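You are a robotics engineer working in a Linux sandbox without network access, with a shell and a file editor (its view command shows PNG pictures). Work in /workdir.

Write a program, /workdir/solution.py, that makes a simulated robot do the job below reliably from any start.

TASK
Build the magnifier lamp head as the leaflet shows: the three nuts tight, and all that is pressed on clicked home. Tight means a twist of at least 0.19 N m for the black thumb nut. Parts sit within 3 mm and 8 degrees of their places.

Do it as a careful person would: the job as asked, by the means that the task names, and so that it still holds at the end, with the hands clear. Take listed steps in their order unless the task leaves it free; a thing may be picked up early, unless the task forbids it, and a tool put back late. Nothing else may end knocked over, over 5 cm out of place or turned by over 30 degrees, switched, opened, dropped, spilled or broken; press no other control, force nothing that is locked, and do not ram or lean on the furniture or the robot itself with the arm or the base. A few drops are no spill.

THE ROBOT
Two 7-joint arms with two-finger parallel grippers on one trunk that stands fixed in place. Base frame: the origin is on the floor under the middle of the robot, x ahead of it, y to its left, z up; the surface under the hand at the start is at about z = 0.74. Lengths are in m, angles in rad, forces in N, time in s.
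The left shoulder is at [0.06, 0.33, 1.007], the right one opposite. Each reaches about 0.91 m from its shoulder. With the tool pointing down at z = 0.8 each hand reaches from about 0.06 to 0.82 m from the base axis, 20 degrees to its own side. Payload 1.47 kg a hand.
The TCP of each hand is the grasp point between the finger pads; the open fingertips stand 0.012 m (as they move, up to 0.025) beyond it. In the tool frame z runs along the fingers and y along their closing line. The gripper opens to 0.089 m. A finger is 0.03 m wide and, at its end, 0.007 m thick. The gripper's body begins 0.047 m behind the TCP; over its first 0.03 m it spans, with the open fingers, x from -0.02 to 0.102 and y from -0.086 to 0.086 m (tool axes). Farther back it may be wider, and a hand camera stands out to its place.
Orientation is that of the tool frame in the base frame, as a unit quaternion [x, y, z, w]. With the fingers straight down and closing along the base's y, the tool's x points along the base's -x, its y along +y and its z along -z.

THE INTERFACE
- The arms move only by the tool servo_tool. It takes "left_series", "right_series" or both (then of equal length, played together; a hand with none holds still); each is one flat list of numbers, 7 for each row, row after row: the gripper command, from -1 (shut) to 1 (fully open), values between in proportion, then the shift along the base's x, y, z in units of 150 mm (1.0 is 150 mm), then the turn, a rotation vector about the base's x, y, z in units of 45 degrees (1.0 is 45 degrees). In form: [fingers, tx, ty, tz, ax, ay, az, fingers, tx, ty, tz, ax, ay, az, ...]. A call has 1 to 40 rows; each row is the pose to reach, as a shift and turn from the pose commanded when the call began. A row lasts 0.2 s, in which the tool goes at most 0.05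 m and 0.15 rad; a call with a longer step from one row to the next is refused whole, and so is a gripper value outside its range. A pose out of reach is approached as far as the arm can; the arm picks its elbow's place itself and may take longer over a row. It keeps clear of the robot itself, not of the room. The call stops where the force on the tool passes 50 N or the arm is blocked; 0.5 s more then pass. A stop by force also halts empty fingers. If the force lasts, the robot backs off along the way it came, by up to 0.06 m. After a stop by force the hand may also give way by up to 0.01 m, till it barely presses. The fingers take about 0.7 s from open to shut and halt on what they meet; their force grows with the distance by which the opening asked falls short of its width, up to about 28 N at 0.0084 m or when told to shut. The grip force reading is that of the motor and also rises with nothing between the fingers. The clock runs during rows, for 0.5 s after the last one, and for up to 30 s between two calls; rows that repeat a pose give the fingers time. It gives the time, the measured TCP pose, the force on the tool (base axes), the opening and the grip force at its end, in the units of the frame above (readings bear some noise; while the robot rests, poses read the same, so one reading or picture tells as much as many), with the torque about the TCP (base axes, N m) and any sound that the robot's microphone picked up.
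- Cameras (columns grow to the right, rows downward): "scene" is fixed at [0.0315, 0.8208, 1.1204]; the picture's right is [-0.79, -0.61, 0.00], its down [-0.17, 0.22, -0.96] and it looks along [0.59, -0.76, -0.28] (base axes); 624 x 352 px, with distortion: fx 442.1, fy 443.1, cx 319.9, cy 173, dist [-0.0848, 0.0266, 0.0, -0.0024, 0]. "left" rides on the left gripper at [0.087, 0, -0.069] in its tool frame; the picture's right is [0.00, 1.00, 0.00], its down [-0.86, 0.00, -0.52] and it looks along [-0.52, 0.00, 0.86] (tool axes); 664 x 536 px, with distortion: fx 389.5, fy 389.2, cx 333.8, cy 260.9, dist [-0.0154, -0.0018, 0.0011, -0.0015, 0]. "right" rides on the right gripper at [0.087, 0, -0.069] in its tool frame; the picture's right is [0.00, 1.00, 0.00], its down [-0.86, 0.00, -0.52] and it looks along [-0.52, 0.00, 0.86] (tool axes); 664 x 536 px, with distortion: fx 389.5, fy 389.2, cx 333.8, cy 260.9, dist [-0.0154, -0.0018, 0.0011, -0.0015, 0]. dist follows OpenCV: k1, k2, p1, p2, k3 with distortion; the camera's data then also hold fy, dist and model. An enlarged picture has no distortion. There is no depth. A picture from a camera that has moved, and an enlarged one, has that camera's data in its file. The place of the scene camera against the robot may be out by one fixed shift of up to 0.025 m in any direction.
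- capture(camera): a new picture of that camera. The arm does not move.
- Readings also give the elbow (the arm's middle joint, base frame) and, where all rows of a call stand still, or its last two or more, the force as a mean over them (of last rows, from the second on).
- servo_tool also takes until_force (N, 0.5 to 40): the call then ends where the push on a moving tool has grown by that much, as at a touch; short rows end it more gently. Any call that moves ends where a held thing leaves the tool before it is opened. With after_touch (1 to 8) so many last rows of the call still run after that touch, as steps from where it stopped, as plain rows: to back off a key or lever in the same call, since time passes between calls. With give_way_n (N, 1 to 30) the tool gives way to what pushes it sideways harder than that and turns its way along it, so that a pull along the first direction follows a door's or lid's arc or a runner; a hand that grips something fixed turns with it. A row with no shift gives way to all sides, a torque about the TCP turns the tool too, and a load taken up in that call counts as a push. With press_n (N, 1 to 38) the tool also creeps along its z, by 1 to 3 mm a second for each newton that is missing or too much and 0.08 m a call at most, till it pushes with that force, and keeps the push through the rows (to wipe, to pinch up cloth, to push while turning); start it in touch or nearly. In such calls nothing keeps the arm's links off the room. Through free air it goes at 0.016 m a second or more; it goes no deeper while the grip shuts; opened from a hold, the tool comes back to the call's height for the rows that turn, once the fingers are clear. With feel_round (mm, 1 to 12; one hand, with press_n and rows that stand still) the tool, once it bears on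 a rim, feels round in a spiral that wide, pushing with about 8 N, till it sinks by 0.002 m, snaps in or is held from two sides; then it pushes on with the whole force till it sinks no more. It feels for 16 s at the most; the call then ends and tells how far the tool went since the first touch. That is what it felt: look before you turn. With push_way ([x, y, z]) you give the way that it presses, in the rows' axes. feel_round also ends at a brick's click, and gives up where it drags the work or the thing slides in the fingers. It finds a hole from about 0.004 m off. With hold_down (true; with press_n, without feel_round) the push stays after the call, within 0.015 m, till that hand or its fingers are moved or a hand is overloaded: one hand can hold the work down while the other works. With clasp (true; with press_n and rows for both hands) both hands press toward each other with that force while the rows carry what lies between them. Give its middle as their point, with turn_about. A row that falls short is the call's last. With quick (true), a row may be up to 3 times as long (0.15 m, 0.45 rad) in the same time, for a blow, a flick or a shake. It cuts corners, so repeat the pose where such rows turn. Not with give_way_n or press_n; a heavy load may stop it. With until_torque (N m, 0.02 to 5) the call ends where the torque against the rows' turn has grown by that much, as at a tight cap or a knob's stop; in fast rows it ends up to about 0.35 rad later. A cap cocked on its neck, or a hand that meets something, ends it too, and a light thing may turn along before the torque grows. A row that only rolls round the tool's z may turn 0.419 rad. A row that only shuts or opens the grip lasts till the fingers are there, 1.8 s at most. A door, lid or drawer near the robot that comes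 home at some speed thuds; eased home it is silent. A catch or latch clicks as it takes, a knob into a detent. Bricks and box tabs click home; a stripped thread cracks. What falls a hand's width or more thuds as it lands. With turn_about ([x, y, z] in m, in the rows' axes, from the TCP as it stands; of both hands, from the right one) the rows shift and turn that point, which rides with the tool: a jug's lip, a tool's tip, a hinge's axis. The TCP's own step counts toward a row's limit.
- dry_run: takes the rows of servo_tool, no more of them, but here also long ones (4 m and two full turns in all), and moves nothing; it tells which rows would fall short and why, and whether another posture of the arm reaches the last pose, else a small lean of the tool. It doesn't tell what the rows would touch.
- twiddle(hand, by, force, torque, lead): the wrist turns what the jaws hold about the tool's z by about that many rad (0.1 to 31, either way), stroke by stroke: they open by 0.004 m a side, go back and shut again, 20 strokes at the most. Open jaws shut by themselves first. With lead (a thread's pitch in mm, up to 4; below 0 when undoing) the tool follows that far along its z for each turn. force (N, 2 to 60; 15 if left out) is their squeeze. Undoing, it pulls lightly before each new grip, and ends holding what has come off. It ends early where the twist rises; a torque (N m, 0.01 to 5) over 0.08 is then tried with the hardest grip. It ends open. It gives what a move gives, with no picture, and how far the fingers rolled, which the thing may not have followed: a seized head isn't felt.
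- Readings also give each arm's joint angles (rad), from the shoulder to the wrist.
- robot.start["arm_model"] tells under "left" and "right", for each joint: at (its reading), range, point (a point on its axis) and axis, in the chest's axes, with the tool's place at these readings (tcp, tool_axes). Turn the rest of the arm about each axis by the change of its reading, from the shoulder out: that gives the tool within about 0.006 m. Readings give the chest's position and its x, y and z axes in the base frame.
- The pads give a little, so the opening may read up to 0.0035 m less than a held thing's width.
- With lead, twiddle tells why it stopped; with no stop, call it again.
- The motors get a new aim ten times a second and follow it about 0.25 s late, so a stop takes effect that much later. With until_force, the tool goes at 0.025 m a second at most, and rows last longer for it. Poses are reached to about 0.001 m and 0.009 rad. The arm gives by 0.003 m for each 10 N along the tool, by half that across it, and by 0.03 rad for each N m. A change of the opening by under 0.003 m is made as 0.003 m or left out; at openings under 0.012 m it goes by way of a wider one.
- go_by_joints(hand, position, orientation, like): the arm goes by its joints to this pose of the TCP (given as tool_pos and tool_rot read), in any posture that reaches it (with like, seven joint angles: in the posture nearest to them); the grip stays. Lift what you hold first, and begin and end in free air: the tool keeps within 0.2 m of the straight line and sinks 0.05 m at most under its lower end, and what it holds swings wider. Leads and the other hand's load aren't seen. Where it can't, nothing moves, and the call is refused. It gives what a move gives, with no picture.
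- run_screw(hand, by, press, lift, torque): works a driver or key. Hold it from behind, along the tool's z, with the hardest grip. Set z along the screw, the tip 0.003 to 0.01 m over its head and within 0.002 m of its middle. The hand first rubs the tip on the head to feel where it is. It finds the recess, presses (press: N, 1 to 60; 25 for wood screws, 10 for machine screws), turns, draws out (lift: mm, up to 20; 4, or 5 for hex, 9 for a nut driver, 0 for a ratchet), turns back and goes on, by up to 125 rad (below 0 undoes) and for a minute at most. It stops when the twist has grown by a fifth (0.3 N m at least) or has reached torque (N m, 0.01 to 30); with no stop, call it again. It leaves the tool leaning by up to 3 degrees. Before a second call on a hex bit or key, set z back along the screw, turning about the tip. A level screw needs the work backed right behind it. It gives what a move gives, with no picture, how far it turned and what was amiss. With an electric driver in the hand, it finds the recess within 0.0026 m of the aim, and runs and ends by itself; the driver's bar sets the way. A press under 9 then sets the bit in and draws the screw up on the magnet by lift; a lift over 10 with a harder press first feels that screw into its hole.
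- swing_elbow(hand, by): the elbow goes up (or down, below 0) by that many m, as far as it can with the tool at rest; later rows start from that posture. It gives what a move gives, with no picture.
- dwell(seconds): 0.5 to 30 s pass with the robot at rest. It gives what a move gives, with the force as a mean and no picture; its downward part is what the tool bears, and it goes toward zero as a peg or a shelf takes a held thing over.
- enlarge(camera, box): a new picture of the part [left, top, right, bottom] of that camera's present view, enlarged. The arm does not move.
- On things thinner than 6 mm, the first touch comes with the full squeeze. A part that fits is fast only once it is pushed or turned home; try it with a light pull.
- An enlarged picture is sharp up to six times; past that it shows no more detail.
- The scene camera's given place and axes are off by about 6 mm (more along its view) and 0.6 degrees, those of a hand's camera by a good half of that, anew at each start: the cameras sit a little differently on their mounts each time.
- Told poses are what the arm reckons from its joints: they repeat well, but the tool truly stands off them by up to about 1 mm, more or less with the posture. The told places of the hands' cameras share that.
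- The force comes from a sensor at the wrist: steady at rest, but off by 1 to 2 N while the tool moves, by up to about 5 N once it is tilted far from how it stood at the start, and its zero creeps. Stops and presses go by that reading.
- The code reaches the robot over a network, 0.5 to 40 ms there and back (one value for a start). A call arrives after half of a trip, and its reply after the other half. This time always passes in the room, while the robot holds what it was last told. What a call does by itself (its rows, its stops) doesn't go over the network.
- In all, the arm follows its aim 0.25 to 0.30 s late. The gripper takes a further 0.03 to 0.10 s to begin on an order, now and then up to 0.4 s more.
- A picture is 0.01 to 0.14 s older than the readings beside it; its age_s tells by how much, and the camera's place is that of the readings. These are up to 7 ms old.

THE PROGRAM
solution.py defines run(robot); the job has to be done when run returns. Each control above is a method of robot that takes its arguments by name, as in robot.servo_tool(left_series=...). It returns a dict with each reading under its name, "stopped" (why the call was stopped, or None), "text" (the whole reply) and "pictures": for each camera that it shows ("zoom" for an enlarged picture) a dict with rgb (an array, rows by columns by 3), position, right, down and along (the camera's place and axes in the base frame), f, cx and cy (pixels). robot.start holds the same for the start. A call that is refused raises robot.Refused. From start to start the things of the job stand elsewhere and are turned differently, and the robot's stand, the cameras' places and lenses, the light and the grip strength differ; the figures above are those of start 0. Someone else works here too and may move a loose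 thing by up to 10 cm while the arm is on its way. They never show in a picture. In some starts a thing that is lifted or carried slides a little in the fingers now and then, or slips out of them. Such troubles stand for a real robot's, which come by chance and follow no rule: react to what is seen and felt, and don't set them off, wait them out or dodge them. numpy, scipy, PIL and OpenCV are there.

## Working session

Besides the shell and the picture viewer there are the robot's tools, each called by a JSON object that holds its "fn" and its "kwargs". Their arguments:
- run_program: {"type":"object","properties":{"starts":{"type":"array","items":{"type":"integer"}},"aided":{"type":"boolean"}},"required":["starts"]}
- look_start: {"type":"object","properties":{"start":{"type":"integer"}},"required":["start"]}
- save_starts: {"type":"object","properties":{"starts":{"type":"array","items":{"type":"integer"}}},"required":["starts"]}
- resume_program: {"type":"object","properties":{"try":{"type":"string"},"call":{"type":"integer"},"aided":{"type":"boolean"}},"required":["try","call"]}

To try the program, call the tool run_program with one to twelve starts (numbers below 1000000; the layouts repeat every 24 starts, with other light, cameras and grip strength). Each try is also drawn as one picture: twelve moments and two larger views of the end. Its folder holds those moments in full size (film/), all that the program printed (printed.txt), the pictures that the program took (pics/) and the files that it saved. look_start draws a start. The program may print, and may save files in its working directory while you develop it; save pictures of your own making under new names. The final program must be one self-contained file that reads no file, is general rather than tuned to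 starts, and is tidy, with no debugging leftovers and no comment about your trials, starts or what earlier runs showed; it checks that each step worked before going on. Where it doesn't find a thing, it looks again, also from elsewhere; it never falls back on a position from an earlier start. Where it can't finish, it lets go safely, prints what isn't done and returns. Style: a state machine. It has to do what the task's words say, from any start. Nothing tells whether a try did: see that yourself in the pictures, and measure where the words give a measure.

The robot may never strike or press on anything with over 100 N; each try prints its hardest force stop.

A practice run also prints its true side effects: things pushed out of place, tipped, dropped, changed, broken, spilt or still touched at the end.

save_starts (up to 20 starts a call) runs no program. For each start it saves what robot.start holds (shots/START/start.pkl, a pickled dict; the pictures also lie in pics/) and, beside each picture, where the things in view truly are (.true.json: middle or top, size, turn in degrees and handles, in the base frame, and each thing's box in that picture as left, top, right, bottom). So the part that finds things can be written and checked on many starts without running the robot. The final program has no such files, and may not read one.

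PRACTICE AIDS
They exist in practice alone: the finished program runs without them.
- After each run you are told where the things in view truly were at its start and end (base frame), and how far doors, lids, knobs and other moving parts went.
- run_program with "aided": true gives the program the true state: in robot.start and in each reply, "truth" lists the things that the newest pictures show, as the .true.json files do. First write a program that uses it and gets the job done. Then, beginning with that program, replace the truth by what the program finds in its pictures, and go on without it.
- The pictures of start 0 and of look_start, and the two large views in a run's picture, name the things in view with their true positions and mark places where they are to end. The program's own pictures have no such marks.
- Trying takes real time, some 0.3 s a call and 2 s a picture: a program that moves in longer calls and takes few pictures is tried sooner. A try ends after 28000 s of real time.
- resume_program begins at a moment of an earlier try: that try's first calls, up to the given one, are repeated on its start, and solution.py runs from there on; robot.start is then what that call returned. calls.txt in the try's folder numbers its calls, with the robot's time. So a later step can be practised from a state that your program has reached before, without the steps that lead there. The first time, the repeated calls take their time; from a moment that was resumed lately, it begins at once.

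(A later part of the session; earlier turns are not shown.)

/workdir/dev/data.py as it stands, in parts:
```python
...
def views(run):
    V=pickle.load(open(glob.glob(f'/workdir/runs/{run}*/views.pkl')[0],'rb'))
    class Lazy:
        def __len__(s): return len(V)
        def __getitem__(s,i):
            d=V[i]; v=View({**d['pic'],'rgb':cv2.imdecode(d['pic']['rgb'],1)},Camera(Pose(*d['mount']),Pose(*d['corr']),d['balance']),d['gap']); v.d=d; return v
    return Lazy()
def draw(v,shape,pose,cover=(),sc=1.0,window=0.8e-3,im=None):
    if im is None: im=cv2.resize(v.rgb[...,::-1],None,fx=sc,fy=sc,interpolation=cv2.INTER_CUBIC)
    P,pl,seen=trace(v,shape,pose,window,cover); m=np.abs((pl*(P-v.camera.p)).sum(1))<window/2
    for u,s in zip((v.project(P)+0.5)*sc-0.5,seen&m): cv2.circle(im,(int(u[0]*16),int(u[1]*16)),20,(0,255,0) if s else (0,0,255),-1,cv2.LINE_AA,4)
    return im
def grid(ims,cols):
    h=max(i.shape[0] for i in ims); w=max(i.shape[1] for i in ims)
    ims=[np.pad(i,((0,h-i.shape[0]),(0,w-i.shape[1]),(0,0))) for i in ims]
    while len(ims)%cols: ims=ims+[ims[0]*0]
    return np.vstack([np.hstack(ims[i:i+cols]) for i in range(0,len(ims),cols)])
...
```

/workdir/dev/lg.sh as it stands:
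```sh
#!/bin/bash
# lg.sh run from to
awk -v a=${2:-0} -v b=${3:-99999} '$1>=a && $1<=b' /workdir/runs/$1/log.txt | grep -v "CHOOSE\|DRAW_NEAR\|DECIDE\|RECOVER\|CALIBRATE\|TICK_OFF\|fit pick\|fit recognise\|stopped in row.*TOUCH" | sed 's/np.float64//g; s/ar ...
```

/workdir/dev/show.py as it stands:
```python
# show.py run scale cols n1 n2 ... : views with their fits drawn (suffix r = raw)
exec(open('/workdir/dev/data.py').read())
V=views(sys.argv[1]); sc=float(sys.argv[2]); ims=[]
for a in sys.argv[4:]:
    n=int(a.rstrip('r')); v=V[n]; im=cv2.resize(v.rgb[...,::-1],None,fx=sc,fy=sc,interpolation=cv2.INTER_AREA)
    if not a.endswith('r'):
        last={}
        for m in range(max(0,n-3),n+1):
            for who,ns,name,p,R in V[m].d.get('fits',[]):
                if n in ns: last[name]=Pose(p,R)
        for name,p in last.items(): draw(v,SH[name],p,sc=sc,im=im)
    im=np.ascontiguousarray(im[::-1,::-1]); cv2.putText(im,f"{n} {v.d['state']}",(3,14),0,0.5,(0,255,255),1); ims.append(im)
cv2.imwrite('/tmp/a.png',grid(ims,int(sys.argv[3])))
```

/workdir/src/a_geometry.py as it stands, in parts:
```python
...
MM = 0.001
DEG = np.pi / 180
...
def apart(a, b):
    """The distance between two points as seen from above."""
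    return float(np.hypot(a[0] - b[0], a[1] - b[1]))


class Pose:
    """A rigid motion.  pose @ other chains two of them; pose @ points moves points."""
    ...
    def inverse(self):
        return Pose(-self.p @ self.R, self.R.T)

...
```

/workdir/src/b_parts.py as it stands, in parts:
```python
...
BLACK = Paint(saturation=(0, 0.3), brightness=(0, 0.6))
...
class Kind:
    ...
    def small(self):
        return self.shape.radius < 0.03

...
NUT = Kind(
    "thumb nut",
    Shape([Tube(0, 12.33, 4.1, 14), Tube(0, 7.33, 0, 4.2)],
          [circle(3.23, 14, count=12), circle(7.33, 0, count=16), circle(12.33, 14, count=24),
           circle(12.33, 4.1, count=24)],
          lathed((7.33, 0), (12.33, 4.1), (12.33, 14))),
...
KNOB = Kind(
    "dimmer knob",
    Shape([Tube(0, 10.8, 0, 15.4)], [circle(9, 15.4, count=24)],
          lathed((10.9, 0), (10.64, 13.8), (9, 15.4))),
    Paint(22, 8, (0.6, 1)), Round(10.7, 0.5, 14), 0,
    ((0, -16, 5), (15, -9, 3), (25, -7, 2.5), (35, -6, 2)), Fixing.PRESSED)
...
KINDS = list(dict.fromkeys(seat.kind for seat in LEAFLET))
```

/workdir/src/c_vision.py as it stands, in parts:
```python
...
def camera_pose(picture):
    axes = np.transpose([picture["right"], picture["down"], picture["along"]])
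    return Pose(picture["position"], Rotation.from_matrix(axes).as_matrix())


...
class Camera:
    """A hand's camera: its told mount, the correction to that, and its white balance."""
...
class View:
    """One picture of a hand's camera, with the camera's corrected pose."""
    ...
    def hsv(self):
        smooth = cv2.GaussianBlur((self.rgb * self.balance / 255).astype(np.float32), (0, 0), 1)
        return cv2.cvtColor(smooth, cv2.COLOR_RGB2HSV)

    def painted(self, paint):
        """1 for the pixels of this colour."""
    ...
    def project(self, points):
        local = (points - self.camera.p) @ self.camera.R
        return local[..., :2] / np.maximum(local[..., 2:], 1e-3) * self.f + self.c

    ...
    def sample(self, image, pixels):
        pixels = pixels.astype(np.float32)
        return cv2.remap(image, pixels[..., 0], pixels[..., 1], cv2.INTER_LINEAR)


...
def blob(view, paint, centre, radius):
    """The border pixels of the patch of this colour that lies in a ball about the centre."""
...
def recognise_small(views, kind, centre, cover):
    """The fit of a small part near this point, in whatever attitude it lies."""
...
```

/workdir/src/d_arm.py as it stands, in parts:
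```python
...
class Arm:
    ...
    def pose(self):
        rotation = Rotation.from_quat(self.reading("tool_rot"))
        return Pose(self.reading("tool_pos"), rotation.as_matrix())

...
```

```bash
cd /workdir; dev/lg.sh 019_start2 100 520 170 | awk 'NR<48'; echo; dev/lg.sh 019_start4 100 402 170; grep -l twiddle runs/*/solution.py
```

```text
 120.7 recognise yellow bulb unit [26, 27, 28] (([468.4, 436. , 748.7]), 89.8, (79.3)) was [470.3 434.8 755. ] TRUE [468. 436. 749.] T90 y89.0 0.4s
 120.7 plan None 0.0s
 120.7 dry left row 8, 9, 10 (row 8: joint 7 at its end (1 is at the shoulder); short by 0.007 m a
 120.7 dry left row 8, 9, 10 (row 8: joint 7 at its end (1 is at the shoulder); short by 0.009 m a
 120.7 dry left row 8, 9, 10 (row 8: joint 7 at its end (1 is at the shoulder); short by 0.009 m a
 120.7 dry left row 8, 9, 10 (row 8: joint 7 at its end (1 is at the shoulder); short by 0.007 m a
 120.7 dry left row 8, 9, 10 (row 8: joint 7 at its end (1 is at the shoulder); short by 0.006 m a
 120.7 dry left row 8, 9, 10 (row 8: joint 7 at its end (1 is at the shoulder); short by 0.007 m a
 120.7 dry left row 8, 9, 10 (row 8: joint 7 at its end (1 is at the shoulder); short by 0.009 m a
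 120.7 dry left row 8, 9, 10 (row 8: joint 7 at its end (1 is at the shoulder); short by 0.007 m a
 120.7 dry left row 8, 9, 10 (row 8: joint 7 at its end (1 is at the shoulder); short by 0.007 m a
 120.7 dry left row 8, 9, 10 (row 8: joint 7 at its end (1 is at the shoulder); short by 0.007 m a
 120.7 dry left row 8, 9, 10 (row 8: joint 7 at its end (1 is at the shoulder); short by 0.01 m an
 120.7 dry left row 8, 9, 10 (row 8: joint 7 at its end (1 is at the shoulder); short by 0.008 m a
 120.7 dry left row 8, 9, 10 (row 8: joint 7 at its end (1 is at the shoulder); short by 0.007 m a
 120.7 dry left row 8, 9, 10 (row 8: joint 7 at its end (1 is at the shoulder); short by 0.007 m a
 120.7 dry left row 8, 9, 10 (row 8: joint 7 at its end (1 is at the shoulder); short by 0.009 m a
 120.7 dry left row 8, 9, 10 (row 8: joint 7 at its end (1 is at the shoulder); short by 0.007 m a
 120.7 dry left row 8, 9, 10 (row 8: joint 7 at its end (1 is at the shoulder); short by 0.008 m a
 120.7 dry left row 8, 9, 10 (row 8: joint 7 at its end (1 is at the shoulder); short by 0.007 m a
 120.7 dry left row 8, 9, 10 (row 8: joint 7 at its end (1 is at the shoulder); short by 0.009 m a
 120.7 dry left row 8, 9, 10 (row 8: joint 7 at its end (1 is at the shoulder); short by 0.007 m a
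 120.7 dry left row 8, 9, 10 (row 8: joint 7 at its end (1 is at the shoulder); short by 0.007 m a
 120.7 dry left row 8, 9, 10 (row 8: joint 7 at its end (1 is at the shoulder); short by 0.007 m a
 120.7 dry left row 8, 9, 10 (row 8: joint 7 at its end (1 is at the shoulder); short by 0.008 m a
 120.7 dry left row 8, 9, 10 (row 8: joint 7 at its end (1 is at the shoulder); short by 0.005 m a
 120.7 plan None 2.6s
 120.7 TROUBLE no hand can take the yellow bulb unit
 126.1 SURVEY yellow bulb unit #127 l tw 116/115 e 1.30
 162.5 swing right [-0.0971, -0.3241, 1.2598] 65 None
 167.5 swing left [0.252, 0.278, 1.2281] 8 None
 169.8 stock [29, 30, 31, 32, 33, 34, 35, 36] cushio(747,-272) magnif(603,-278) clamp (732,-132) neck h(769,138) diffus(725,411) thumb (502,-185) thumb (473,-246) thumb (
 169.8 INSPECT yellow bulb unit #160 l tw 8/0 e 1.23
 196.1 recognise yellow bulb unit [38, 39, 40] (([468.3, 436.1, 748.7]), 89.7, (85.9)) was [470.3 433.3 755. ] TRUE [468. 436. 749.] T90 y89.0 0.4s
 196.1 plan None 0.0s
 196.1 plan left merit 2.80 w 18 pick [468. 436.1 767.6] pitch -0 twist -16 spin None rest (([511.1, 307.7, 778. ]), 0, -117) 0.4s
 196.1 PICK yellow bulb unit #172 l tw -114/-115 e 1.30
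 213.8 SET_DOWN yellow bulb unit #184 l tw -16/-16 e 1.30
 225.4 touch 2.5 [510.8 307.9 777.9] [-1. 0.2 0.4] 
 228.8 INSPECT yellow bulb unit #191 l tw -117/-118 e 1.30
 237.2 recognise yellow bulb unit [42, 43, 44] (([511.3, 307.9, 758.6]), 89.6, (-29.8)) was [510.7 307.7 758.6] TRUE [511. 308. 759.] T90 y-30.0 0.4s
 237.2 plan None 0.0s
 237.2 plan left merit 1.55 w 18 pick [519.9 322.8 780.2] pitch -5 twist 57 spin None rest (([493.8, 307.4, 782.2]), 72, 79) 0.4s
 237.2 PICK yellow bulb unit #203 l tw 113/115 e 1.29
 262.7 SET_DOWN yellow bulb unit #225 l tw 55/58 e 1.29
 266.0 swing left [0.22, 0.2932, 1.2551] 5 None
 276.3 touch 2.5 [494.3 307.8 782.1] [-0.9 0.4 0.3] 

 102.0 stock [18, 19, 20, 21, 22, 23, 24, 25] cushio(740,-235) magnif(621,-224) clamp (731,-83) neck h(769,188) diffus(696,370) thumb (560,-41) thumb (571,-299) thumb (60
 102.0 INSPECT fuse #85 l tw -87/-90 e 1.26
 129.5 recognise fuse [26, 27, 28] (([536.8, -99.4, 754.9]), 90.5, (-151.9)) was [536.5 -99.9 755. ] TRUE [537. -99. 755.] T90 y-1.0 0.6s
 129.5 plan None 0.0s
 134.8 swing right [-0.0848, -0.29, 1.2639] 104 None
 136.4 plan left merit 0.91 w 18 pick [ 536. -114.4 779.8] pitch -0 twist -48 spin None rest (([ 518.1, -171.6, 782.2]), 72, 108) 0.2s
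 136.4 INSPECT fuse #101 r tw -104/-99 e 1.26
 139.9 swing left [0.2461, 0.198, 1.1981] -110 None
 148.5 recognise fuse [29, 30, 31] (([537.2, -98.7, 755.3]), 90.7, (-81.4)) was [536.8 -99.4 754.9] TRUE [537. -99. 755.] T90 y-1.0 0.7s
 148.5 plan None 0.0s
 148.5 plan left merit 1.03 w 18 pick [ 536.8 -115.9 778.8] pitch -5 twist -46 spin None rest (([ 518.1, -171.6, 782.1]), 72, 108) 0.2s
 148.5 PICK fuse #114 l tw 103/115 e 1.18
 170.7 SET_DOWN fuse #128 l tw -45/-46 e 1.17
 184.6 touch 2.5 [ 518.7 -171. 782.4] [ 0.5 0.2 -1.5] 
 188.3 INSPECT fuse #135 l tw 110/108 e 1.10
 192.3 swing left [-0.0349, 0.197, 1.2561] 87 None
 204.4 recognise fuse [33, 34, 35] (([ 532.9, -162.9, 759.4]), 1.0, (31.0)) was [ 535.3 -161.3 760.3] TRUE [ 533. -162. 759.] T0 y121.0 0.6s
 208.6 swing right [-0.0339, -0.1971, 1.2562] -111 None
 209.6 plan left merit 3.24 w 18 pick [ 532.9 -162.9 787.7] pitch 15 twist 87 spin 0.0 rest None 0.1s
 209.6 INSPECT fuse #151 r tw 111/98 e 1.26
 213.2 swing left [0.2139, 0.1171, 1.1477] 107 None
 221.6 recognise fuse [36, 37, 38] (([ 533.3, -162. , 759.7]), 0.1, (31.1)) was [ 532.9 -162.9 759.4] TRUE [ 533. -162. 759.] T0 y121.0 0.5s
 221.6 dry left row 6, 7, 8, 9 (row 6: joint 7 at its end (1 is at the shoulder); short by 0.001 m
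 221.6 dry left row 6, 7, 8, 9 (row 6: joint 7 at its end (1 is at the shoulder); short by 0.002 m
 221.6 dry left row 6, 7, 8, 9 (row 6: the arm is stretched; short by 0.003 m and 2.374 rad; anoth
 221.6 plan left merit 3.13 w 18 pick [ 533.3 -162. 788. ] pitch 15 twist -111 spin -180 rest None 0.1s
 221.6 PICK fuse #166 l tw -108/-115 e 1.15
 228.4 INSPECT fuse #171 l tw -104/-111 e 1.11
 238.2 recognise fuse [40, 41, 42] None was [ 533.3 -162. 759.7] TRUE [573. -75. 759.] T0 y118.0 0.1s
 238.2 TROUBLE the fuse is not where it was
 240.3 SURVEY fuse #184 l tw 107/115 e 1.15
 262.1 swing left [-0.1, 0.3361, 1.2578] -59 None
 287.4 stock [43, 44, 45, 46, 47, 48, 49, 50] cushio(740,-235) magnif(621,-224) clamp (730,-83) neck h(769,188) diffus(696,370) thumb (560,-41) thumb (571,-301) thumb (60
 287.4 INSPECT fuse #216 l tw 2/-0 e 1.25
 312.2 recognise fuse [52, 53, 54] None was [771.4 107.8 767.8] TRUE [573. -75. 759.] T0 y118.0 0.1s
 312.2 INSPECT fuse #226 l tw -107/-115 e 1.12
 328.3 recognise thumb nut [55, 56, 57] (([560.6, -40.5, 757.1]), 0.1, (1.3)) was [560.5 -41.4 755. ] TRUE [561. -40. 757.] T0 y-86.0 0.4s
 331.5 swing right [0.2211, -0.263, 1.2479] -113 None
 342.0 recognise fuse [58, 59, 60] (([572.8, -75.2, 759.4]), 0.3, (28.4)) was [571. -74.4 755. ] TRUE [573. -75. 759.] T0 y118.0 0.5s
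 347.4 swing right [-0.0977, -0.3299, 1.2591] 111 None
 348.7 plan left merit 2.81 w 18 pick [572.8 -75.2 787.6] pitch 15 twist 77 spin 0.0 rest None 0.1s
 348.7 INSPECT fuse #254 r tw -111/-100 e 1.26
 360.8 recognise fuse [61, 62, 63] (([573.4, -74.5, 759.8]), 0.1, (28.0)) was [572.8 -75.2 759.4] TRUE [573. -75. 759.] T0 y118.0 0.6s
 360.8 plan left merit 3.46 w 18 pick [573.3 -74.5 788. ] pitch 15 twist 76 spin 0.0 rest None 0.1s
 360.8 PICK fuse #265 l tw 112/115 e 1.18
 380.8 ALIGN fuse #281 l tw 77/76 e 1.21
 383.8 fit locate [65] 31/37 moved [-2.2 -0.2 0.1] [-0. -0. 0.] at [604.1 107.1 750.4]
 387.6 fit see_hold [66] 62/68 moved [-0.5 0. 0.8] [-0.3 0.6 0.3] at [769.7 107.7 780. ]
 387.6 fit see_hold [66] 56/68 moved [0.1 0. 0.1] [-0.1 -0. 0.1] at [770.1 107.7 780.8]
 387.6 fit locate [67] 19/19 moved [0.1 0. 0.2] [-0. -0. -0.1] at [604.2 107.1 750.6]
 387.6 INSERT fuse #288 l tw 24/22 e 1.13
 394.8 touch 3 [769.6 107.2 797.4] [-0.1 -0.4 -0.4] height 8.3
 395.7 PRESS fuse #295 l tw 23/21 e 1.12
 397.7 TROUBLE no hand can press the fuse home
 397.7 FINISH fuse #296 l tw 23/21 e 1.14
runs/009_start0/solution.py
runs/010_start0/solution.py
```

```bash
cd /workdir; dev/lg.sh 019_start2 277 520 170 | awk 'NR<34'; grep "stock" runs/019_start4/log.txt | grep -o "housing.*" ; grep -n -i -B1 -A3 twiddle runs/010_start0/solution.py | head -40; cut -c1-260 runs/010_start0/printed.txt | tail -15
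```

```text
 279.9 INSPECT yellow bulb unit #233 l tw 27/79 e 1.23
 292.2 recognise yellow bulb unit [46, 47, 48] (([509.3, 308.3, 758.7]), 0.1, (9.4)) was [511.5 308. 760.8] TRUE [509. 308. 759.] T0 y-10.0 0.4s
 292.2 plan left merit 4.23 w 18 pick [506. 303.8 783.6] pitch 0 twist 58 spin -15 rest None 1.0s
 292.2 PICK yellow bulb unit #244 l tw -85/-115 e 1.25
 323.7 ALIGN yellow bulb unit #269 l tw 65/58 e 1.29
 326.2 swing left [0.2911, 0.2672, 1.184] 56 None
 328.6 fit locate [50] 335/358 moved [ 0.2 0. -0. ] [-0. -0. -0.] at [606.6 57.8 749.8]
 333.2 fit see_hold [51] 64/72 moved [-0.5 0. -0.6] [ 0.2 -0.3 -0. ] at [679.7 98.6 781.7]
 333.2 fit see_hold [51] 67/72 moved [-0.5 0.1 -0.4] [0.1 0.4 0. ] at [679.6 98.6 781.5]
 333.2 fit locate [52] 217/229 moved [-0.1 -0.3 0.2] [-0. 0. 0.] at [606.5 57.4 750. ]
 333.2 INSERT yellow bulb unit #277 l tw 56/51 e 1.17
 341.6 touch 3 [674.4 97.5 798.4] [-1.4 0.3 0.2] height 15.0
 344.5 touch 7 [674.9 97.3 797.6] [-0.7 -1.2 0.5] height 14.2
 346.6 touch 3 [675. 97.3 797.6] [-0.9 -0.2 -0.3] height 14.2
 355.1 touch 3 [676.8 97.7 798.3] [-1.2 0.6 0.1] height 14.9
 357.7 touch 7 [676.1 97.3 797.6] [-2.7 -0.4 0.8] height 14.2
 360.0 touch 3 [676.1 97.3 797.7] [-2.1 0.5 -0.3] height 14.3
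 366.9 touch 3 [674.4 96.1 798.2] [-1.4 0.6 -0.7] height 14.9
 369.7 touch 7 [674.7 96. 797.7] [0.1 1.1 0.9] height 14.3
 371.9 touch 3 [674.5 95.9 797.7] [-1.4 0.6 -0.2] height 14.3
 378.6 touch 3 [675.1 98. 798. ] [-0.9 0.5 -0.2] height 14.6
 381.4 touch 7 [675.1 97.7 797.6] [-0.7 -0.8 0.7] height 14.2
 383.4 touch 3 [675.2 97.8 797.6] [-1. 0.4 -0.2] height 14.2
 391.8 touch 3 [675.3 95.8 797.8] [-1. 0.9 -0.7] height 14.4
 394.4 touch 7 [675.5 96.1 797.3] [-1.6 1.2 -0.4] height 13.9
 396.5 touch 3 [675.5 96. 797.4] [-0.5 0.8 -0.5] height 14.0
 413.0 touch 3 [673.3 97.8 798.7] [-0.5 0.4 0.7] height 15.3
 415.9 touch 7 [673.8 97.8 797.5] [-0.5 -0.8 0.5] height 14.1
 418.0 touch 3 [673.8 97.8 797.5] [-0.9 0.1 -0.4] height 14.1
 424.8 touch 3 [676.8 96.8 798.1] [-1.1 0.4 -0.6] height 14.7
 427.4 touch 7 [675.9 96.5 797.2] [-2.3 1.1 -0.2] height 13.8
 429.7 touch 3 [675.9 96.5 797.4] [-1.5 0.6 -0.3] height 14.0
 438.4 touch 3 [675.9 99.3 798.6] [-1.3 -0.3 0. ] height 15.2
housing [605.5 106.6 750. ] tilt 0.0 az 0 yaw 0.3 mat [650.5 107.8 750. ] [163.  397.8   0. ] 0.0 14.2s
housing [606.3 107.3 750.3] tilt 0.0 az 0 yaw 0.2 mat [650.5 107.8 750. ] [163.  397.8   0. ] 0.0 12.9s
69-    for k in range(4):
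70:        r=a.upd(robot.twiddle(hand='right',by=25,lead=1.0,torque=0.26)); a.say('twiddle'); a.truth('nut')
71-        if 'rolled' in r['text'] and ('stop' in a.extra().replace('stops so','') or 'twist' in r['text']): break
72-    print({k:v for k,v in r.items() if k not in('text','truth') and not k.startswith(('left_','right_','chest'))})
73-    a.zoom(q-[0,0,0.035],0.03)
twiddle pos [0.5758 0.0047 0.8203] F [-0.1  0.2  0.3] T [-0.05, -0.02, 0.0] gap 0.0367 gf 0.0 t 243.0 fingers rolled: 9.599 | strokes: 8
   TRUTH [('black thu', [0.473, 0.191, 0.752], 92.0, 90), ('black thu', [0.467, -0.019, 0.747], 45.0, 0)]
twiddle pos [0.5757 0.0046 0.8222] F [-0.4  0.2  0.6] T [-0.05, -0.04, 0.0] gap 0.0 gf 22.8 t 315.8 fingers rolled: 10.751 | strokes: 7 | stopped: the grip shut on nothing
   TRUTH [('black thu', [0.473, 0.191, 0.752], 92.0, 90), ('black thu', [0.467, -0.019, 0.747], 45.0, 0), ('black thu', [0.575, 0.004, 0.791], -87.0, 0)]
{'stopped': 'the grip shut on nothing', 'time_s': 315.8, 'fingers rolled': 10.751, 'strokes': 7, 'pictures': {}}
bulb pos [0.5389 0.1968 0.8249] F [ 0.5 -0.1  0.1] T [0.02, 0.08, -0.01] gap 0.018 gf 28.0 t 333.8 
   TRUTH [('yellow bu', [0.606, 0.139, 0.778], -90.0, 0), ('yellow bu', [0.626, 0.469, 0.749], -40.0, 0), ('yellow bu', [0.502, 0.287, 0.759], 111.0, 0)]
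touch pos [0.6057 0.1398 0.8031] F [ 0.6 -0.2  1.1] T [0.04, 0.06, -0.01] gap 0.018 gf 27.9 t 338.7 stopped in row 3 (left hand): the force on the tool changed by as much as was asked; the commanded pose now lies on the row's line, as far along as the tool got
press8 pos [0.6057 0.1397 0.8029] F [-3.1  0.8  8. ] T [0.16, 0.14, 0.03] gap 0.018 gf 27.9 t 340.4 
press14 pos [0.6058 0.1397 0.8028] F [-5.9  1.7 13.4] T [0.26, 0.22, 0.03] gap 0.018 gf 28.0 t 342.2 
press20 pos [0.6059 0.1396 0.8027] F [-9.3  2.5 20. ] T [0.38, 0.31, 0.05] gap 0.018 gf 27.8 t 344.0 
press26 pos [0.6061 0.1395 0.8026] F [-12.1   3.4  25.2] T [0.46, 0.39, 0.06] gap 0.018 gf 28.2 t 345.7 
press32 pos [0.6065 0.1394 0.8026] F [-15.5   4.3  31.7] T [0.58, 0.45, 0.07] gap 0.018 gf 27.5 t 347.5 
   TRUTH [('yellow bu', [0.606, 0.139, 0.777], -90.0, 1), ('yellow bu', [0.626, 0.469, 0.749], -40.0, 0), ('yellow bu', [0.502, 0.287, 0.759], 111.0, 0)]
unload pos [0.6065 0.1393 0.8028] F [-12.2   3.3  25.4] T [0.48, 0.38, 0.08] gap 0.018 gf 28.1 t 348.2 
```

```bash
cd /workdir; python3 dev/show.py 019_start0 0.5 4 82r 83r 84r 69; cp /tmp/a.png /tmp/b.png;  python3 dev/show.py 019_start2 0.5 4 49 50 51 52; cp /tmp/a.png /tmp/c.png; python3 dev/show.py 019_start4 0.5 4 64 65 66 67; python3 -c "
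import cv2,numpy as np
cv2.imwrite('/tmp/a.png',np.vstack([cv2.imread(f'/tmp/{x}.png') for x in 'bca']))"
```

```text
(no output)
```

View /tmp/a.png

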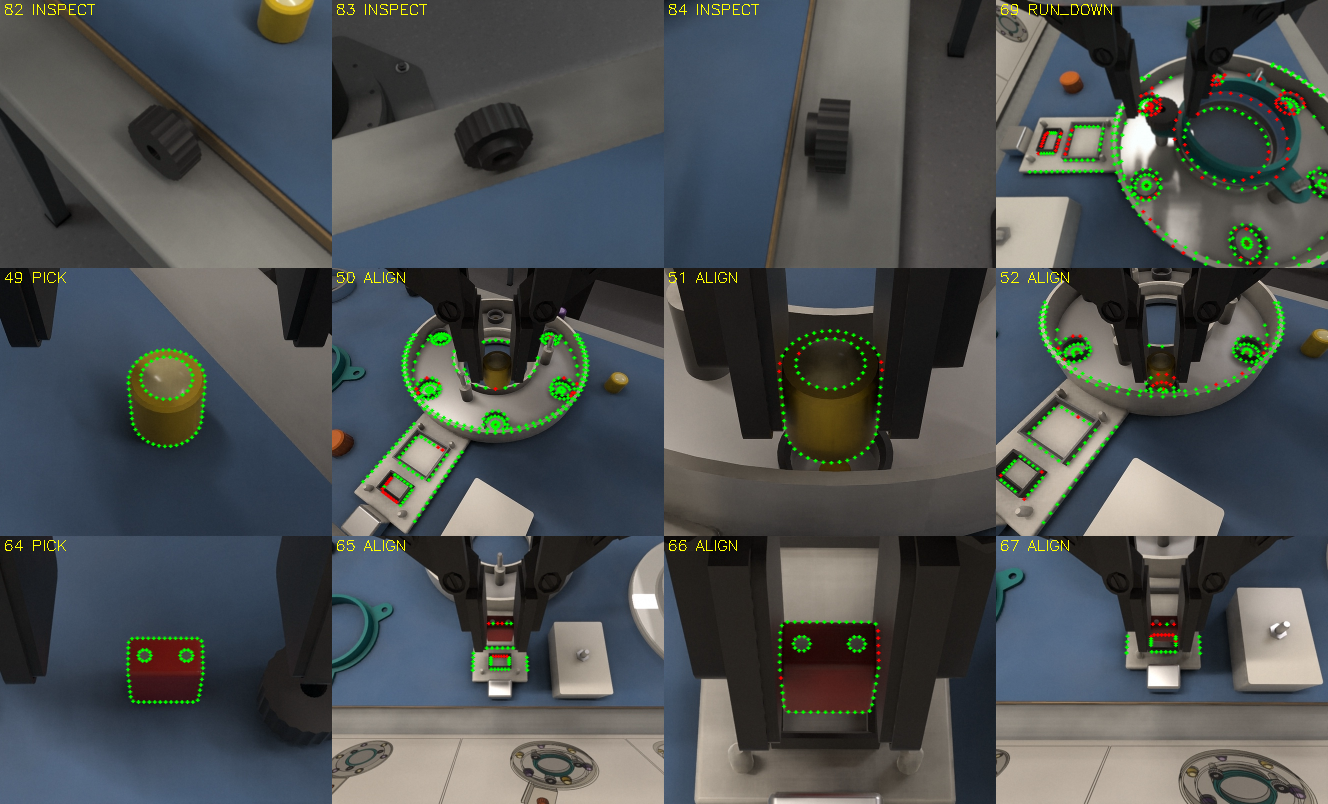

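```bash
cd /workdir; for r in 011_start0 012_start0; do echo == $r; grep -v TRUTH runs/$r/printed.txt | cut -c1-200 | head -24; grep -o "('yellow bu', \[0.[56][^)]*0.76[67][^)]*)" runs/$r/printed.txt | head -2; done; sed -n '/^def run/,$p' runs/011_start0/solution.py | head -40 | cut -c1-200
```

```text
== 011_start0
[0.553, 0.648, -0.005, 1.571, 0.01, 0.944, -2.091] [('clamp', [0.731, -0.132, 0.756], -90.0, 0), ('black', [0.573, -0.008, 0.798], -100.0, 0)]
0 [ 0.578  -0.0023  0.8209] 0.0248 -> [0.5761 0.003  0.8201] [ 1.9 -0.2  0.3] [-0.06, -0.1, 0.02] 2.484 148.4 [('clamp', [0.731, -0.132, 0.756], -90.0, 0), ('black', [0.572, -0.003, 0.797], -66.0, 0)]
1 [0.5757 0.0024 0.8206] 0.0244 -> [0.5759 0.0059 0.8198] [ 0.7 -1.1  0.6] [0.05, -0.05, -0.01] 2.84 157.9 [('clamp', [0.731, -0.132, 0.756], -90.0, 0), ('black', [0.573, 0.004, 0.797], 173.0, 0)] 
2 [0.5763 0.004  0.8204] 0.0244 -> [0.5765 0.0038 0.8195] [-0.3 -0.3  0.3] [-0.06, -0.13, 0.0] 2.841 167.8 [('clamp', [0.731, -0.132, 0.756], -90.0, 0), ('black', [0.574, 0.002, 0.796], -87.0, 0)] 
3 [0.576  0.0024 0.8215] 0.0248 -> [0.5757 0.0056 0.8205] [2.  2.4 0.1] [-0.08, -0.09, 0.02] 2.848 178.0 [('clamp', [0.731, -0.132, 0.756], -90.0, 0), ('black', [0.574, 0.004, 0.795], -34.0, 0)] 
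4 [0.5751 0.0048 0.8201] 0.0244 -> [0.575  0.0051 0.8191] [-4.  -1.1  0.8] [0.19, 0.03, 0.02] 2.855 187.8 [('clamp', [0.731, -0.132, 0.756], -90.0, 0), ('black', [0.574, 0.004, 0.794], -8.0, 0)] 
5 [0.5766 0.0048 0.8208] 0.0244 -> [0.5762 0.0065 0.8197] [2.1 2.5 0.1] [-0.06, -0.12, 0.03] 2.848 197.6 [('clamp', [0.731, -0.132, 0.756], -90.0, 0), ('black', [0.575, 0.005, 0.793], 24.0, 0)] 
6 [0.5769 0.0055 0.8214] 0.0248 -> [0.5764 0.0058 0.8205] [-1.4  1.4  0. ] [0.16, 0.07, -0.02] 2.843 207.8 [('clamp', [0.731, -0.132, 0.756], -90.0, 0), ('black', [0.575, 0.005, 0.792], 53.0, 0)] 
7 [0.5757 0.005  0.8202] 0.0248 -> [0.576  0.0047 0.8197] [-0.5  1.6  0.6] [-0.11, -0.06, -0.1] -0.141 216.2 [('clamp', [0.731, -0.132, 0.756], -90.0, 0), ('black', [0.575, 0.005, 0.792], -78.0, 0)] s
[('clamp', [0.731, -0.132, 0.756], -90.0, 0), ('black', [0.575, 0.005, 0.792], -78.0, 0)]
== 012_start0
above [0.6065 0.1344 0.8035] [-0.3  0.  -0.1] 0.018 [([0.607, 0.14, 0.778], -90.0, 0)] 
touch [0.6064 0.1337 0.7987] [0.1 0.3 0.1] 0.018 [([0.606, 0.139, 0.773], -90.0, 0)] st 5 (left hand): the force on the tool changed by as much
feel [0.6035 0.136  0.7923] [ 1.  -0.4 -0.1] 0.018 [([0.604, 0.142, 0.767], -89.0, 1)] the left tool went since the first touch: [-0.0033, 0.0013, -0.0048] |
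p14 [0.6043 0.136  0.792 ] [-6.3  1.5 15.4] 0.018 [([0.604, 0.141, 0.767], -89.0, 0)] 
p20 [0.6044 0.136  0.7919] [-9.4  2.5 20.7] 0.018 [([0.604, 0.141, 0.767], -89.0, 0)] 
p26 [0.6044 0.1359 0.7919] [-12.5   3.5  26. ] 0.018 [([0.605, 0.141, 0.767], -89.0, 0)] 
p32 [0.6047 0.1354 0.79  ] [-14.9   4.4  31.2] 0.018 [([0.605, 0.141, 0.767], -89.0, 0)] 
unl [0.6046 0.1355 0.7902] [ 0.4 -1.4  4.6] 0.018 [([0.605, 0.141, 0.767], -89.0, 0)] 
left [0.6034 0.136  0.8272] [ 0.2 -0.2  0. ] 0.0236 [([0.605, 0.141, 0.767], -89.0, 0)] 
above [0.7206 0.057  0.8032] [-0.3  0.4 -0.5] 0.0319 [([0.737, 0.057, 0.777], 90.0, 0)] 
touch [0.7202 0.058  0.7976] [-1.3  1.7 -0.6] 0.0319 [([0.736, 0.058, 0.772], 90.0, 0)] st 5 (right hand): the force on the tool changed by as muc
feel [0.7153 0.0536 0.795 ] [5.5 2.9 7.2] 0.0319 [([0.732, 0.053, 0.77], 88.0, 2)] the right tool went since the first touch: [-0.0047, -0.0044, -0.0002]
p14 [0.7155 0.0535 0.7948] [ 1.7  0.9 13.4] 0.0319 [([0.732, 0.053, 0.77], 88.0, 1)] 
p20 [0.7154 0.0535 0.7948] [-2.6 -1.9 20.5] 0.0319 [([0.732, 0.053, 0.77], 88.0, 1)] 
p26 [0.7154 0.0535 0.7947] [-5.9 -4.1 25.4] 0.0319 [([0.732, 0.053, 0.769], 88.0, 1)] 
p32 [0.7155 0.0536 0.7947] [-9.7 -6.7 31.4] 0.0319 [([0.732, 0.053, 0.769], 88.0, 1)] 
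unl [0.7155 0.0537 0.7948] [ 1.7  1.  13.4] 0.0319 [([0.732, 0.053, 0.77], 88.0, 1)] 
left [0.7094 0.0526 0.8188] [-0.3  0.2  0.2] 0.04 [([0.733, 0.053, 0.77], 88.0, 0)] 
above [0.7358 0.0573 0.8208] [-0.2 -0.2  0.4] 0.0 [([0.745, 0.145, 0.768], -88.0, 0)] stops so far: 1, the hardest at 50 N
touch [0.7366 0.0567 0.8084] [-0.2 -0.5  1.1] 0.0 [([0.745, 0.145, 0.768], -88.0, 0)] stops so far: 1, the hardest at 50 N | st 10 (left hand): 
feel [0.7375 0.0568 0.8082] [1.1 2.5 8.4] 0.0 [([0.745, 0.145, 0.768], -88.0, 0)] the left tool went since the first touch: [0.0008, 0.0, 0.0] | stops s
p14 [0.7376 0.0567 0.8081] [-0.5  3.3 13.7] 0.0 [([0.745, 0.145, 0.768], -88.0, 0)] stops so far: 1, the hardest at 50 N
p20 [0.7384 0.0565 0.8076] [-4.3  5.1 19.8] 0.0 [([0.745, 0.145, 0.768], -88.0, 0)] stops so far: 1, the hardest at 50 N
p26 [0.7381 0.0568 0.8069] [-8.6  7.  25.8] 0.0 [([0.745, 0.145, 0.768], -88.0, 0)] heard: snap | stops so far: 1, the hardest at 50 N
def run(robot):
    L,a=hands(robot); a.g=-1
    a.upd(robot.capture(camera='right'))
    print(a.S['right_joint angles'],tr(a))
    for k in range(9):
        j=a.S['right_joint angles'][6]
        a.grip(0.031)
        roll(a,-(j+2.95))
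        a.move([0.5758,0.0050,max(0.8222-0.001*k,0.8205)],hold=0)
        a.grip(0); g=a.gap; p=a.pos
        r=roll(a,5.8,-0.0009 if k<2 else 0,until_torque=0.2)
        print(k,p,g,'->',a.pos,a.F,a.S['right_torque'],a.S['right_joint angles'][6],a.S['time_s'],tr(a),a.extra())
        if r['stopped']: break
    a.grip(0.034); a.rel([0,0,0.04]); a.travel(H+[-0.07,-0.02,0.07],ori(-20,25)); a.zoom(H+[0,0,0.035],0.07); print(tr(a))
```

```bash
cd /workdir; cat > /tmp/t.py <<'E'
exec(open('/workdir/dev/data.py').read())
V=views('019_start0'); vs=[V[i] for i in (82,83,84)]
c=np.array([472.5,192,755])*MM
ims=[]
for v in vs:
    im=v.rgb[...,::-1].copy(); m=v.painted(BLACK); im[m>0,2]=150
    b=blob(v,BLACK,c,0.0142+0.009)
    if b is not None: cv2.polylines(im,[b.astype(np.int32)],True,(0,255,0))
    ims.append(cv2.resize(im,None,fx=0.6,fy=0.6))
    val=v.hsv[...,2]; print(np.percentile(val,[5,20,40,60,80])*255, v.sample(val,v.project(c[None,None]))*255)
r=recognise_small(vs,NUT,c,[]); print(r and (r.pose@NUT.shape.middle*1e3,r.pose.tilt/DEG,r.matched,r.visible))
if r: ims+=[draw(v,NUT.shape,r.pose,sc=0.6) for v in vs]
cv2.imwrite('/tmp/a.png',grid(ims,3))
E
python3 /tmp/t.py
```

```text
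[ 36.3  65.1  84.5  98.3 108. ] [[51.]]
[ 40.3  66.2  79.6 103.4 110.6] [[12.7]]
[ 46.6  70.6  87.1  98.4 107.9] [[36.3]]
(array([470.4, 191.1, 751.9]), 80.05948673220931, 99, 203)
```

View /tmp/a.png

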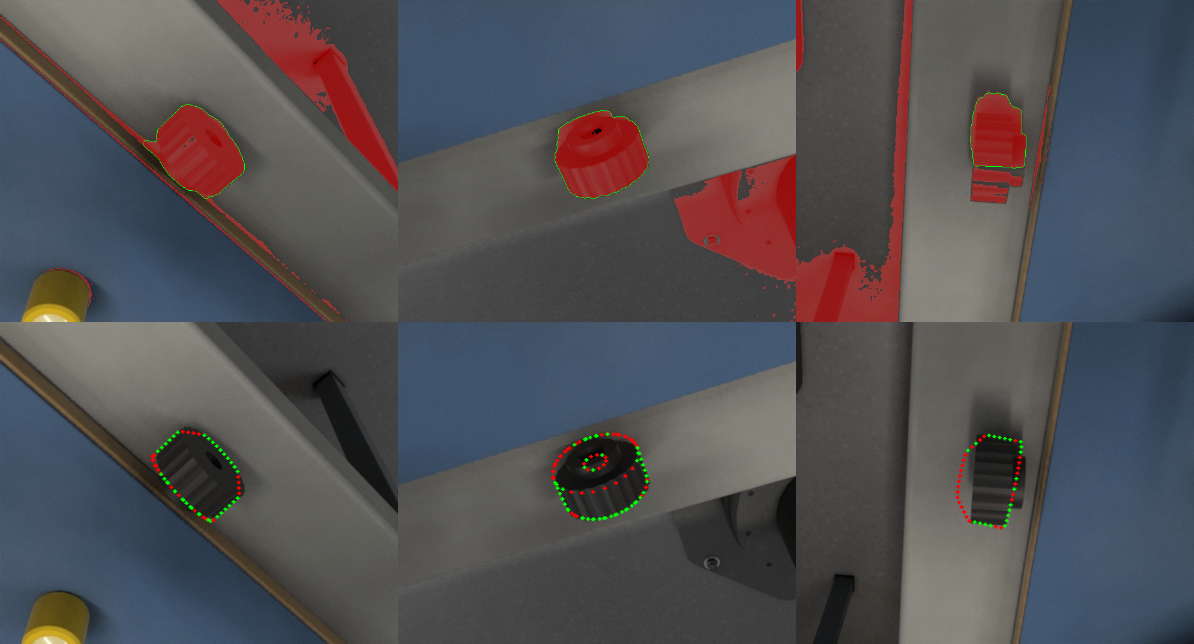

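```bash
cd /workdir; cat dev/t7.py | head -40; ls runs/014_start4; python3 -c "
import pickle;d=pickle.load(open('/workdir/dev/small.pkl','rb'));print(type(d),len(d));x=d[0] if isinstance(d,list) else list(d.items())[0];print(str(x)[:300])"; sed -n 1,60p dev/collect.py | cut -c1-220
```

```text
exec(open('/workdir/dev/dims.py').read())
C=pickle.load(open('cal.pkl','rb')); SM=pickle.load(open('small.pkl','rb'))
want=sys.argv[1]; items=[]; ims=[]
for run in RUNS:
    D=load(run)
    for t in D['truth']:
        if want not in t['name']: continue
        ls=[l for l in D['log'] if l['label']==(t['name'],tuple(t['centre']))]
        if not ls: continue
        side=ls[0]['side']; c=Pose(*C[run,side][:2]); vs=[mk(l,c) for l in ls]
        sm=[s for s in SM if s[0]==run and s[6]==tuple(t['centre'])]
        if sm:
            pose=Pose(sm[0][2],sm[0][3])
            if abs(pose.tilt/DEG-t['tilt'])>6: continue
            if want=='bulb' and len(items)>22: continue
        else:
            sh={'cushion':CUSHION,'lens':LENS,'clamp':CLAMP,'hood':HOOD}[want]
            p=np.array(t['centre']); p[2]=0.75; yaw=(t['yaw']+90)*DEG
            if want=='clamp': p-=heading(yaw)*0.0105
            pose=fit(vs,sh,level(p,yaw),(.005,.005,.002,.01,.01,.05),(3,2,1.5,1)).pose
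        items.append([vs,pose,[]])
FR=(.003,.003,.003,.1,.1,.1)
if want=='nut':
    P=dict(r=12.2,top=14.,k=3.5,br=7.,hr=3.3,bot=0.)
    def build(P): return [Tube(0,P['r'],P['k'],P['top']),Tube(0,P['br'],P['bot'],4)],dict(h=circle(P['hr'],P['top'],count=12),hb=circle(P['hr'],P['bot'],count=12),boss=circle(P['br'],P['bot'],count=16),rim=circle(P['r'],P['top'],count=24)),lathed((P['br'],P['bot']),(P['r'],P['k']),(P['r'],P['top']))
    fx=('top',)
if want=='bulb':
    P=dict(r=9.,top=17.5,c=1.,cb=1.,lr=6.,dome=18.3,bot=0.)
    def build(P): return [Tube(0,P['r'],0,P['top'])],dict(l=circle(P['lr'],P['top'],count=24)),lathed((P['r']-P['cb'],0),(P['r'],P['cb']),(P['r'],P['top']-P['c']),(P['r']-P['c'],P['top']),(3,P['dome']))
    fx=('bot',)
if want=='fuse':
    P=dict(x=10.,y=18.,z=19.,r=1.,dr=1.5,dy=4.5)
    def build(P): return [Block((-5,-9,0),(5,9,P['z']))],dict(d=np.vstack([circle(P['dr'],P['z'],(0,s*P['dy']),10) for s in(1,-1)])),rounded_box(P['x'],P['y'],P['z'],P['r'])
    fx=()
if want=='driver':
    P=dict(x=26.,y=32.,z=21.,r=1.,sp=6.,w=1.2)
    def build(P): return [Block((-13,-16,0),(13,16,P['z']))],dict(d=np.vstack([segment((-8,k*P['sp']+s*P['w'],P['z']),(8,k*P['sp']+s*P['w'],P['z']),4) for k in(-1.5,-.5,.5,1.5) for s in(1,-1)])),rounded_box(P['x'],P['y'],P['z'],P['r'])
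    fx=()
if want=='knob':
    P=dict(r=10.6,rb=10.6,top=15.5,c=1.1)
calls.txt
data.pkl
film
film.png
pics
printed.txt
solution.py
<class 'list'> 84
('013_start2', 'black thumb nut', array([ 0.47941588, -0.24766909,  0.75173599]), array([[ 4.40195396e-03, -1.37094728e-03, -9.99989372e-01],
       [ 1.64335888e-01,  9.86404238e-01, -6.28915877e-04],
       [ 9.86394616e-01, -1.64331373e-01,  4.56740188e-03]]), 'right', array([0.99441945, 1.002471


class View:
    def __init__(self, picture, tool, gap, correction):
        self.picture=picture; self.rgb=picture['rgb']; self.tool=tool; self.gap=gap
        self.f=picture['f']; self.c=np.array([picture['cx'],picture['cy']])
        self.camera=Pose(picture['position'],Rotation.from_matrix(np.array([picture['right'],picture['down'],picture['along']]).T).as_matrix())
import pickle
np.set_printoptions(precision=3,suppress=True,linewidth=170)
LOG=[]
def rec(a,label,v):
    p=dict(v.picture); p['rgb']=cv2.imencode('.png',p['rgb'])[1]
    LOG.append(dict(label=label,side=a.side,pic=p,p=v.tool.p,R=v.tool.R,gap=v.gap,joints=a.reading('joint angles'),twist=a.twist(a.pose)))
def run(robot):
    S=dict(robot.start); L=Arm(robot,'left',S); R=Arm(robot,'right',S)
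    truth={}
    def note():
        for t in robot.capture(camera='scene')['truth']: truth[(t['name'],tuple(t['centre']))]=t
    for t in robot.start['truth']: truth[(t['name'],tuple(t['centre']))]=t
    orig=robot.enlarge
    class Rb:
        Refused=robot.Refused
        def __getattr__(s,n): return getattr(robot,n)
        def enlarge(s,**k):
            r=orig(**k)
            for t in r.get('truth',[]):
                if not any(u['name']==t['name'] and np.linalg.norm(np.subtract(u['centre'],t['centre']))<0.005 for u in truth.values()): truth[(t['name'],tuple(t['centre']))]=t
            return r
    L.robot=R.robot=Rb()
    try:
        R.park()
        for a in (L,R):
            a.travel(Pose((0.27,0.14*a.sign,1.16),attitude(np.pi,-55*DEG))); rec(a,'overview',a.look()); a.park()
        hood=[t for t in truth.values() if t['name']=='neck hood'][0]['centre']
        H=np.array([hood[0]-0.163,hood[1]-0.08,0.76])
        for a in (L,R):
            for dy in (0.0,0.17,0.34):
                a.travel(Pose((H[0]-0.13,H[1]+dy*a.sign+0.03*a.sign,1.04),attitude(np.pi,-45*DEG))); rec(a,'survey',a.look())
            for tw,d,lean in ((30,0.17,0),(120,0.17,0),(210,0.17,0),(300,0.17,0),(300,0.10,0),(120,0.10,0),(200,0.14,25)):
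                a.travel(a.vantage(H,a.yaw_for(H,tw*DEG),d,lean*DEG)); rec(a,'housing',a.look())
            rng=np.random.default_rng(0)
            for t in list(truth.values()):
                c=np.array(t['centre'])
                if (c[1]>H[1])!=(a is L): continue
                big=max(t['size'])
                P=c+np.r_[rng.normal(0,0.003,2),0]; P[2]=0.757
                far=c[0]>H[0]+0.13
                tws=(40,160,280) if not far else (20,70,290)
                if a.twist(a.pose)>np.pi: tws=tws[::-1]
                for k,tw in enumerate(tws):
                    g=a.vantage(P,a.yaw_for(P,tw*DEG),0.085 if big<0.2 else 0.14)
                    if k==0: a.travel(g)
                    else: a.roll(-(tw-tws[k-1])*DEG)
                    rec(a,(t['name'],tuple(c)),a.look(P,big*0.6+0.02))
            a.park()
    finally:
        pickle.dump(dict(log=LOG,truth=list(truth.values()),start={k:v for k,v in robot.start.items() if k!='pictures'}),open('data.pkl','wb'))
        print('time',S['time_s'],len(LOG))
```

```bash
cd /workdir; cat > dev/mkset.py <<'E'
# builds dev/set.pkl: close views of small parts with truth, from the collecting runs
import pickle,glob,numpy as np,cv2
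C=pickle.load(open('/workdir/dev/cal.pkl','rb')); out=[]
for run in sorted({k[0] for k in C}):
    D=pickle.load(open(f'/workdir/runs/{run}/data.pkl','rb'))
    for t in D['truth']:
        ls=[l for l in D['log'] if l['label']==(t['name'],tuple(t['centre']))]
        if not ls or not any(w in t['name'] for w in ('nut','bulb','fuse','driver','knob')): continue
        side=ls[0]['side']; hs=[l for l in D['log'] if l['label']=='housing' and l['side']==side]
        px=np.concatenate([cv2.imdecode(l['pic']['rgb'],1)[::3,::3].reshape(-1,3) for l in hs]); h=cv2.cvtColor((px[None]/255).astype(np.float32),cv2.COLOR_RGB2HSV)[0]
        g=np.array([76,96,121])/np.median(px[(abs(h[:,0]-213)<20)&(h[:,1]>0.25)],0)
        out.append(dict(run=run,t=t,corr=C[run,side][:2],bal=g/g.mean(),views=[(l['pic'],l['p'],l['R'],l['gap']) for l in ls]))
pickle.dump(out,open('/workdir/dev/set.pkl','wb')); print(len(out))
E
python3 dev/mkset.py; cat > dev/trec.py <<'E'
exec(open('/workdir/dev/data.py').read())
import re
from multiprocessing import Pool
cv2.setNumThreads(1)
def kind_of(name): return next(k for k in KINDS if k.name in name)
def one(d):
    vs=[]
    if 'views' in d:
        for pic,p,R,gap in d['views']:
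            pic={**pic,'rgb':cv2.imdecode(pic['rgb'],1)}; vs.append(View(pic,Camera(Pose(p,R).inverse()@camera_pose(pic),Pose(*d['corr']),d['bal']),gap))
    else: V=views(d['run']); vs=[V[i] for i in d['ns']]
    t=d['t']; k=kind_of(t['name']); c=np.array(t['centre']); g=c+np.r_[np.random.default_rng(int(c[0]*1e3)).normal(0,0.003,2),0]; g[2]=0.755
    t0=time.time(); r=recognise_small(vs,k,g,[]); dt=time.time()-t0
    if r is None: return (d['run'],k.name,c,'NONE'),dt,0
    e=np.linalg.norm(r.pose@k.shape.middle-c)*1e3; et=abs(r.pose.tilt/DEG-t['tilt'])
    return ((d['run'],k.name,c*1e3,round(e,1),round(r.pose.tilt/DEG),t['tilt'],round(r.share,2)) if e>2.5 or et>6 or r.share<0.66 else None),dt,r.share
S=pickle.load(open('/workdir/dev/set.pkl','rb'))
for f in sorted(glob.glob('/workdir/runs/*/log.txt')):
    for m in re.finditer(r'recognise (thumb nut|\w+ bulb unit|fuse|lamp driver|dimmer knob) \[(\d+), (\d+), (\d+)\].*was \[(.*?)\] TRUE \[(.*?)\] T(\d+)',open(f).read()):
        was,tr=(np.array(m[i].split(),float)*1e-3 for i in (5,6))
        if apart(was,tr)<0.012 and tr[2]<0.764 and f.split('/')[-2][:3] in sys.argv[1:]: S.append(dict(run=f.split('/')[-2],ns=[int(m[i]) for i in (2,3,4)],t=dict(name=m[1],centre=tr,tilt=int(m[7]))))
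with Pool(2) as p: R=p.map(one,S)
for r in R:
    if r[0]: print(*r[0])
print(len(R),'mean time',np.mean([r[1] for r in R]).round(2),'shares',np.percentile([r[2] for r in R],[5,25,50]).round(2)*100)
E
export OMP_NUM_THREADS=1; python3 dev/trec.py 019
```

```text
84
014_start10 dimmer knob [769. -21. 758.] 2.1 179 0 0.9
019_start0 thumb nut [473. 191. 752.] 2.6 80 90 0.49
99 mean time 0.25 shares [75. 84. 90.]
```

```bash
cd /workdir; cat > /tmp/t.py <<'E'
exec(open('/workdir/dev/data.py').read())
S=pickle.load(open('/workdir/dev/set.pkl','rb')); ims=[]
for d in S:
    if 'knob' in d['t']['name'] and (d['t']['tilt']>20 or d['run']=='014_start10'):
        vs=[]
        for pic,p,R,gap in d['views']:
            pic={**pic,'rgb':cv2.imdecode(pic['rgb'],1)}; vs.append(View(pic,Camera(Pose(p,R).inverse()@camera_pose(pic),Pose(*d['corr']),d['bal']),gap))
        r=recognise_small(vs,KNOB,np.array(d['t']['centre']),[])
        for v in vs:
            u=v.project(r.pose@KNOB.shape.middle).astype(int); im=draw(v,KNOB.shape,r.pose); im=np.pad(im,((130,130),(130,130),(0,0)))
            ims.append(im[u[1]:u[1]+260,u[0]:u[0]+260])
        print(d['run'],d['t']['tilt'],r.pose.tilt/DEG)
cv2.imwrite('/tmp/a.png',grid(ims[:12],6))
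E
python3 /tmp/t.py
```

```text
014_start10 0 178.5821704683141
014_start4 34 34.25109746161752
```

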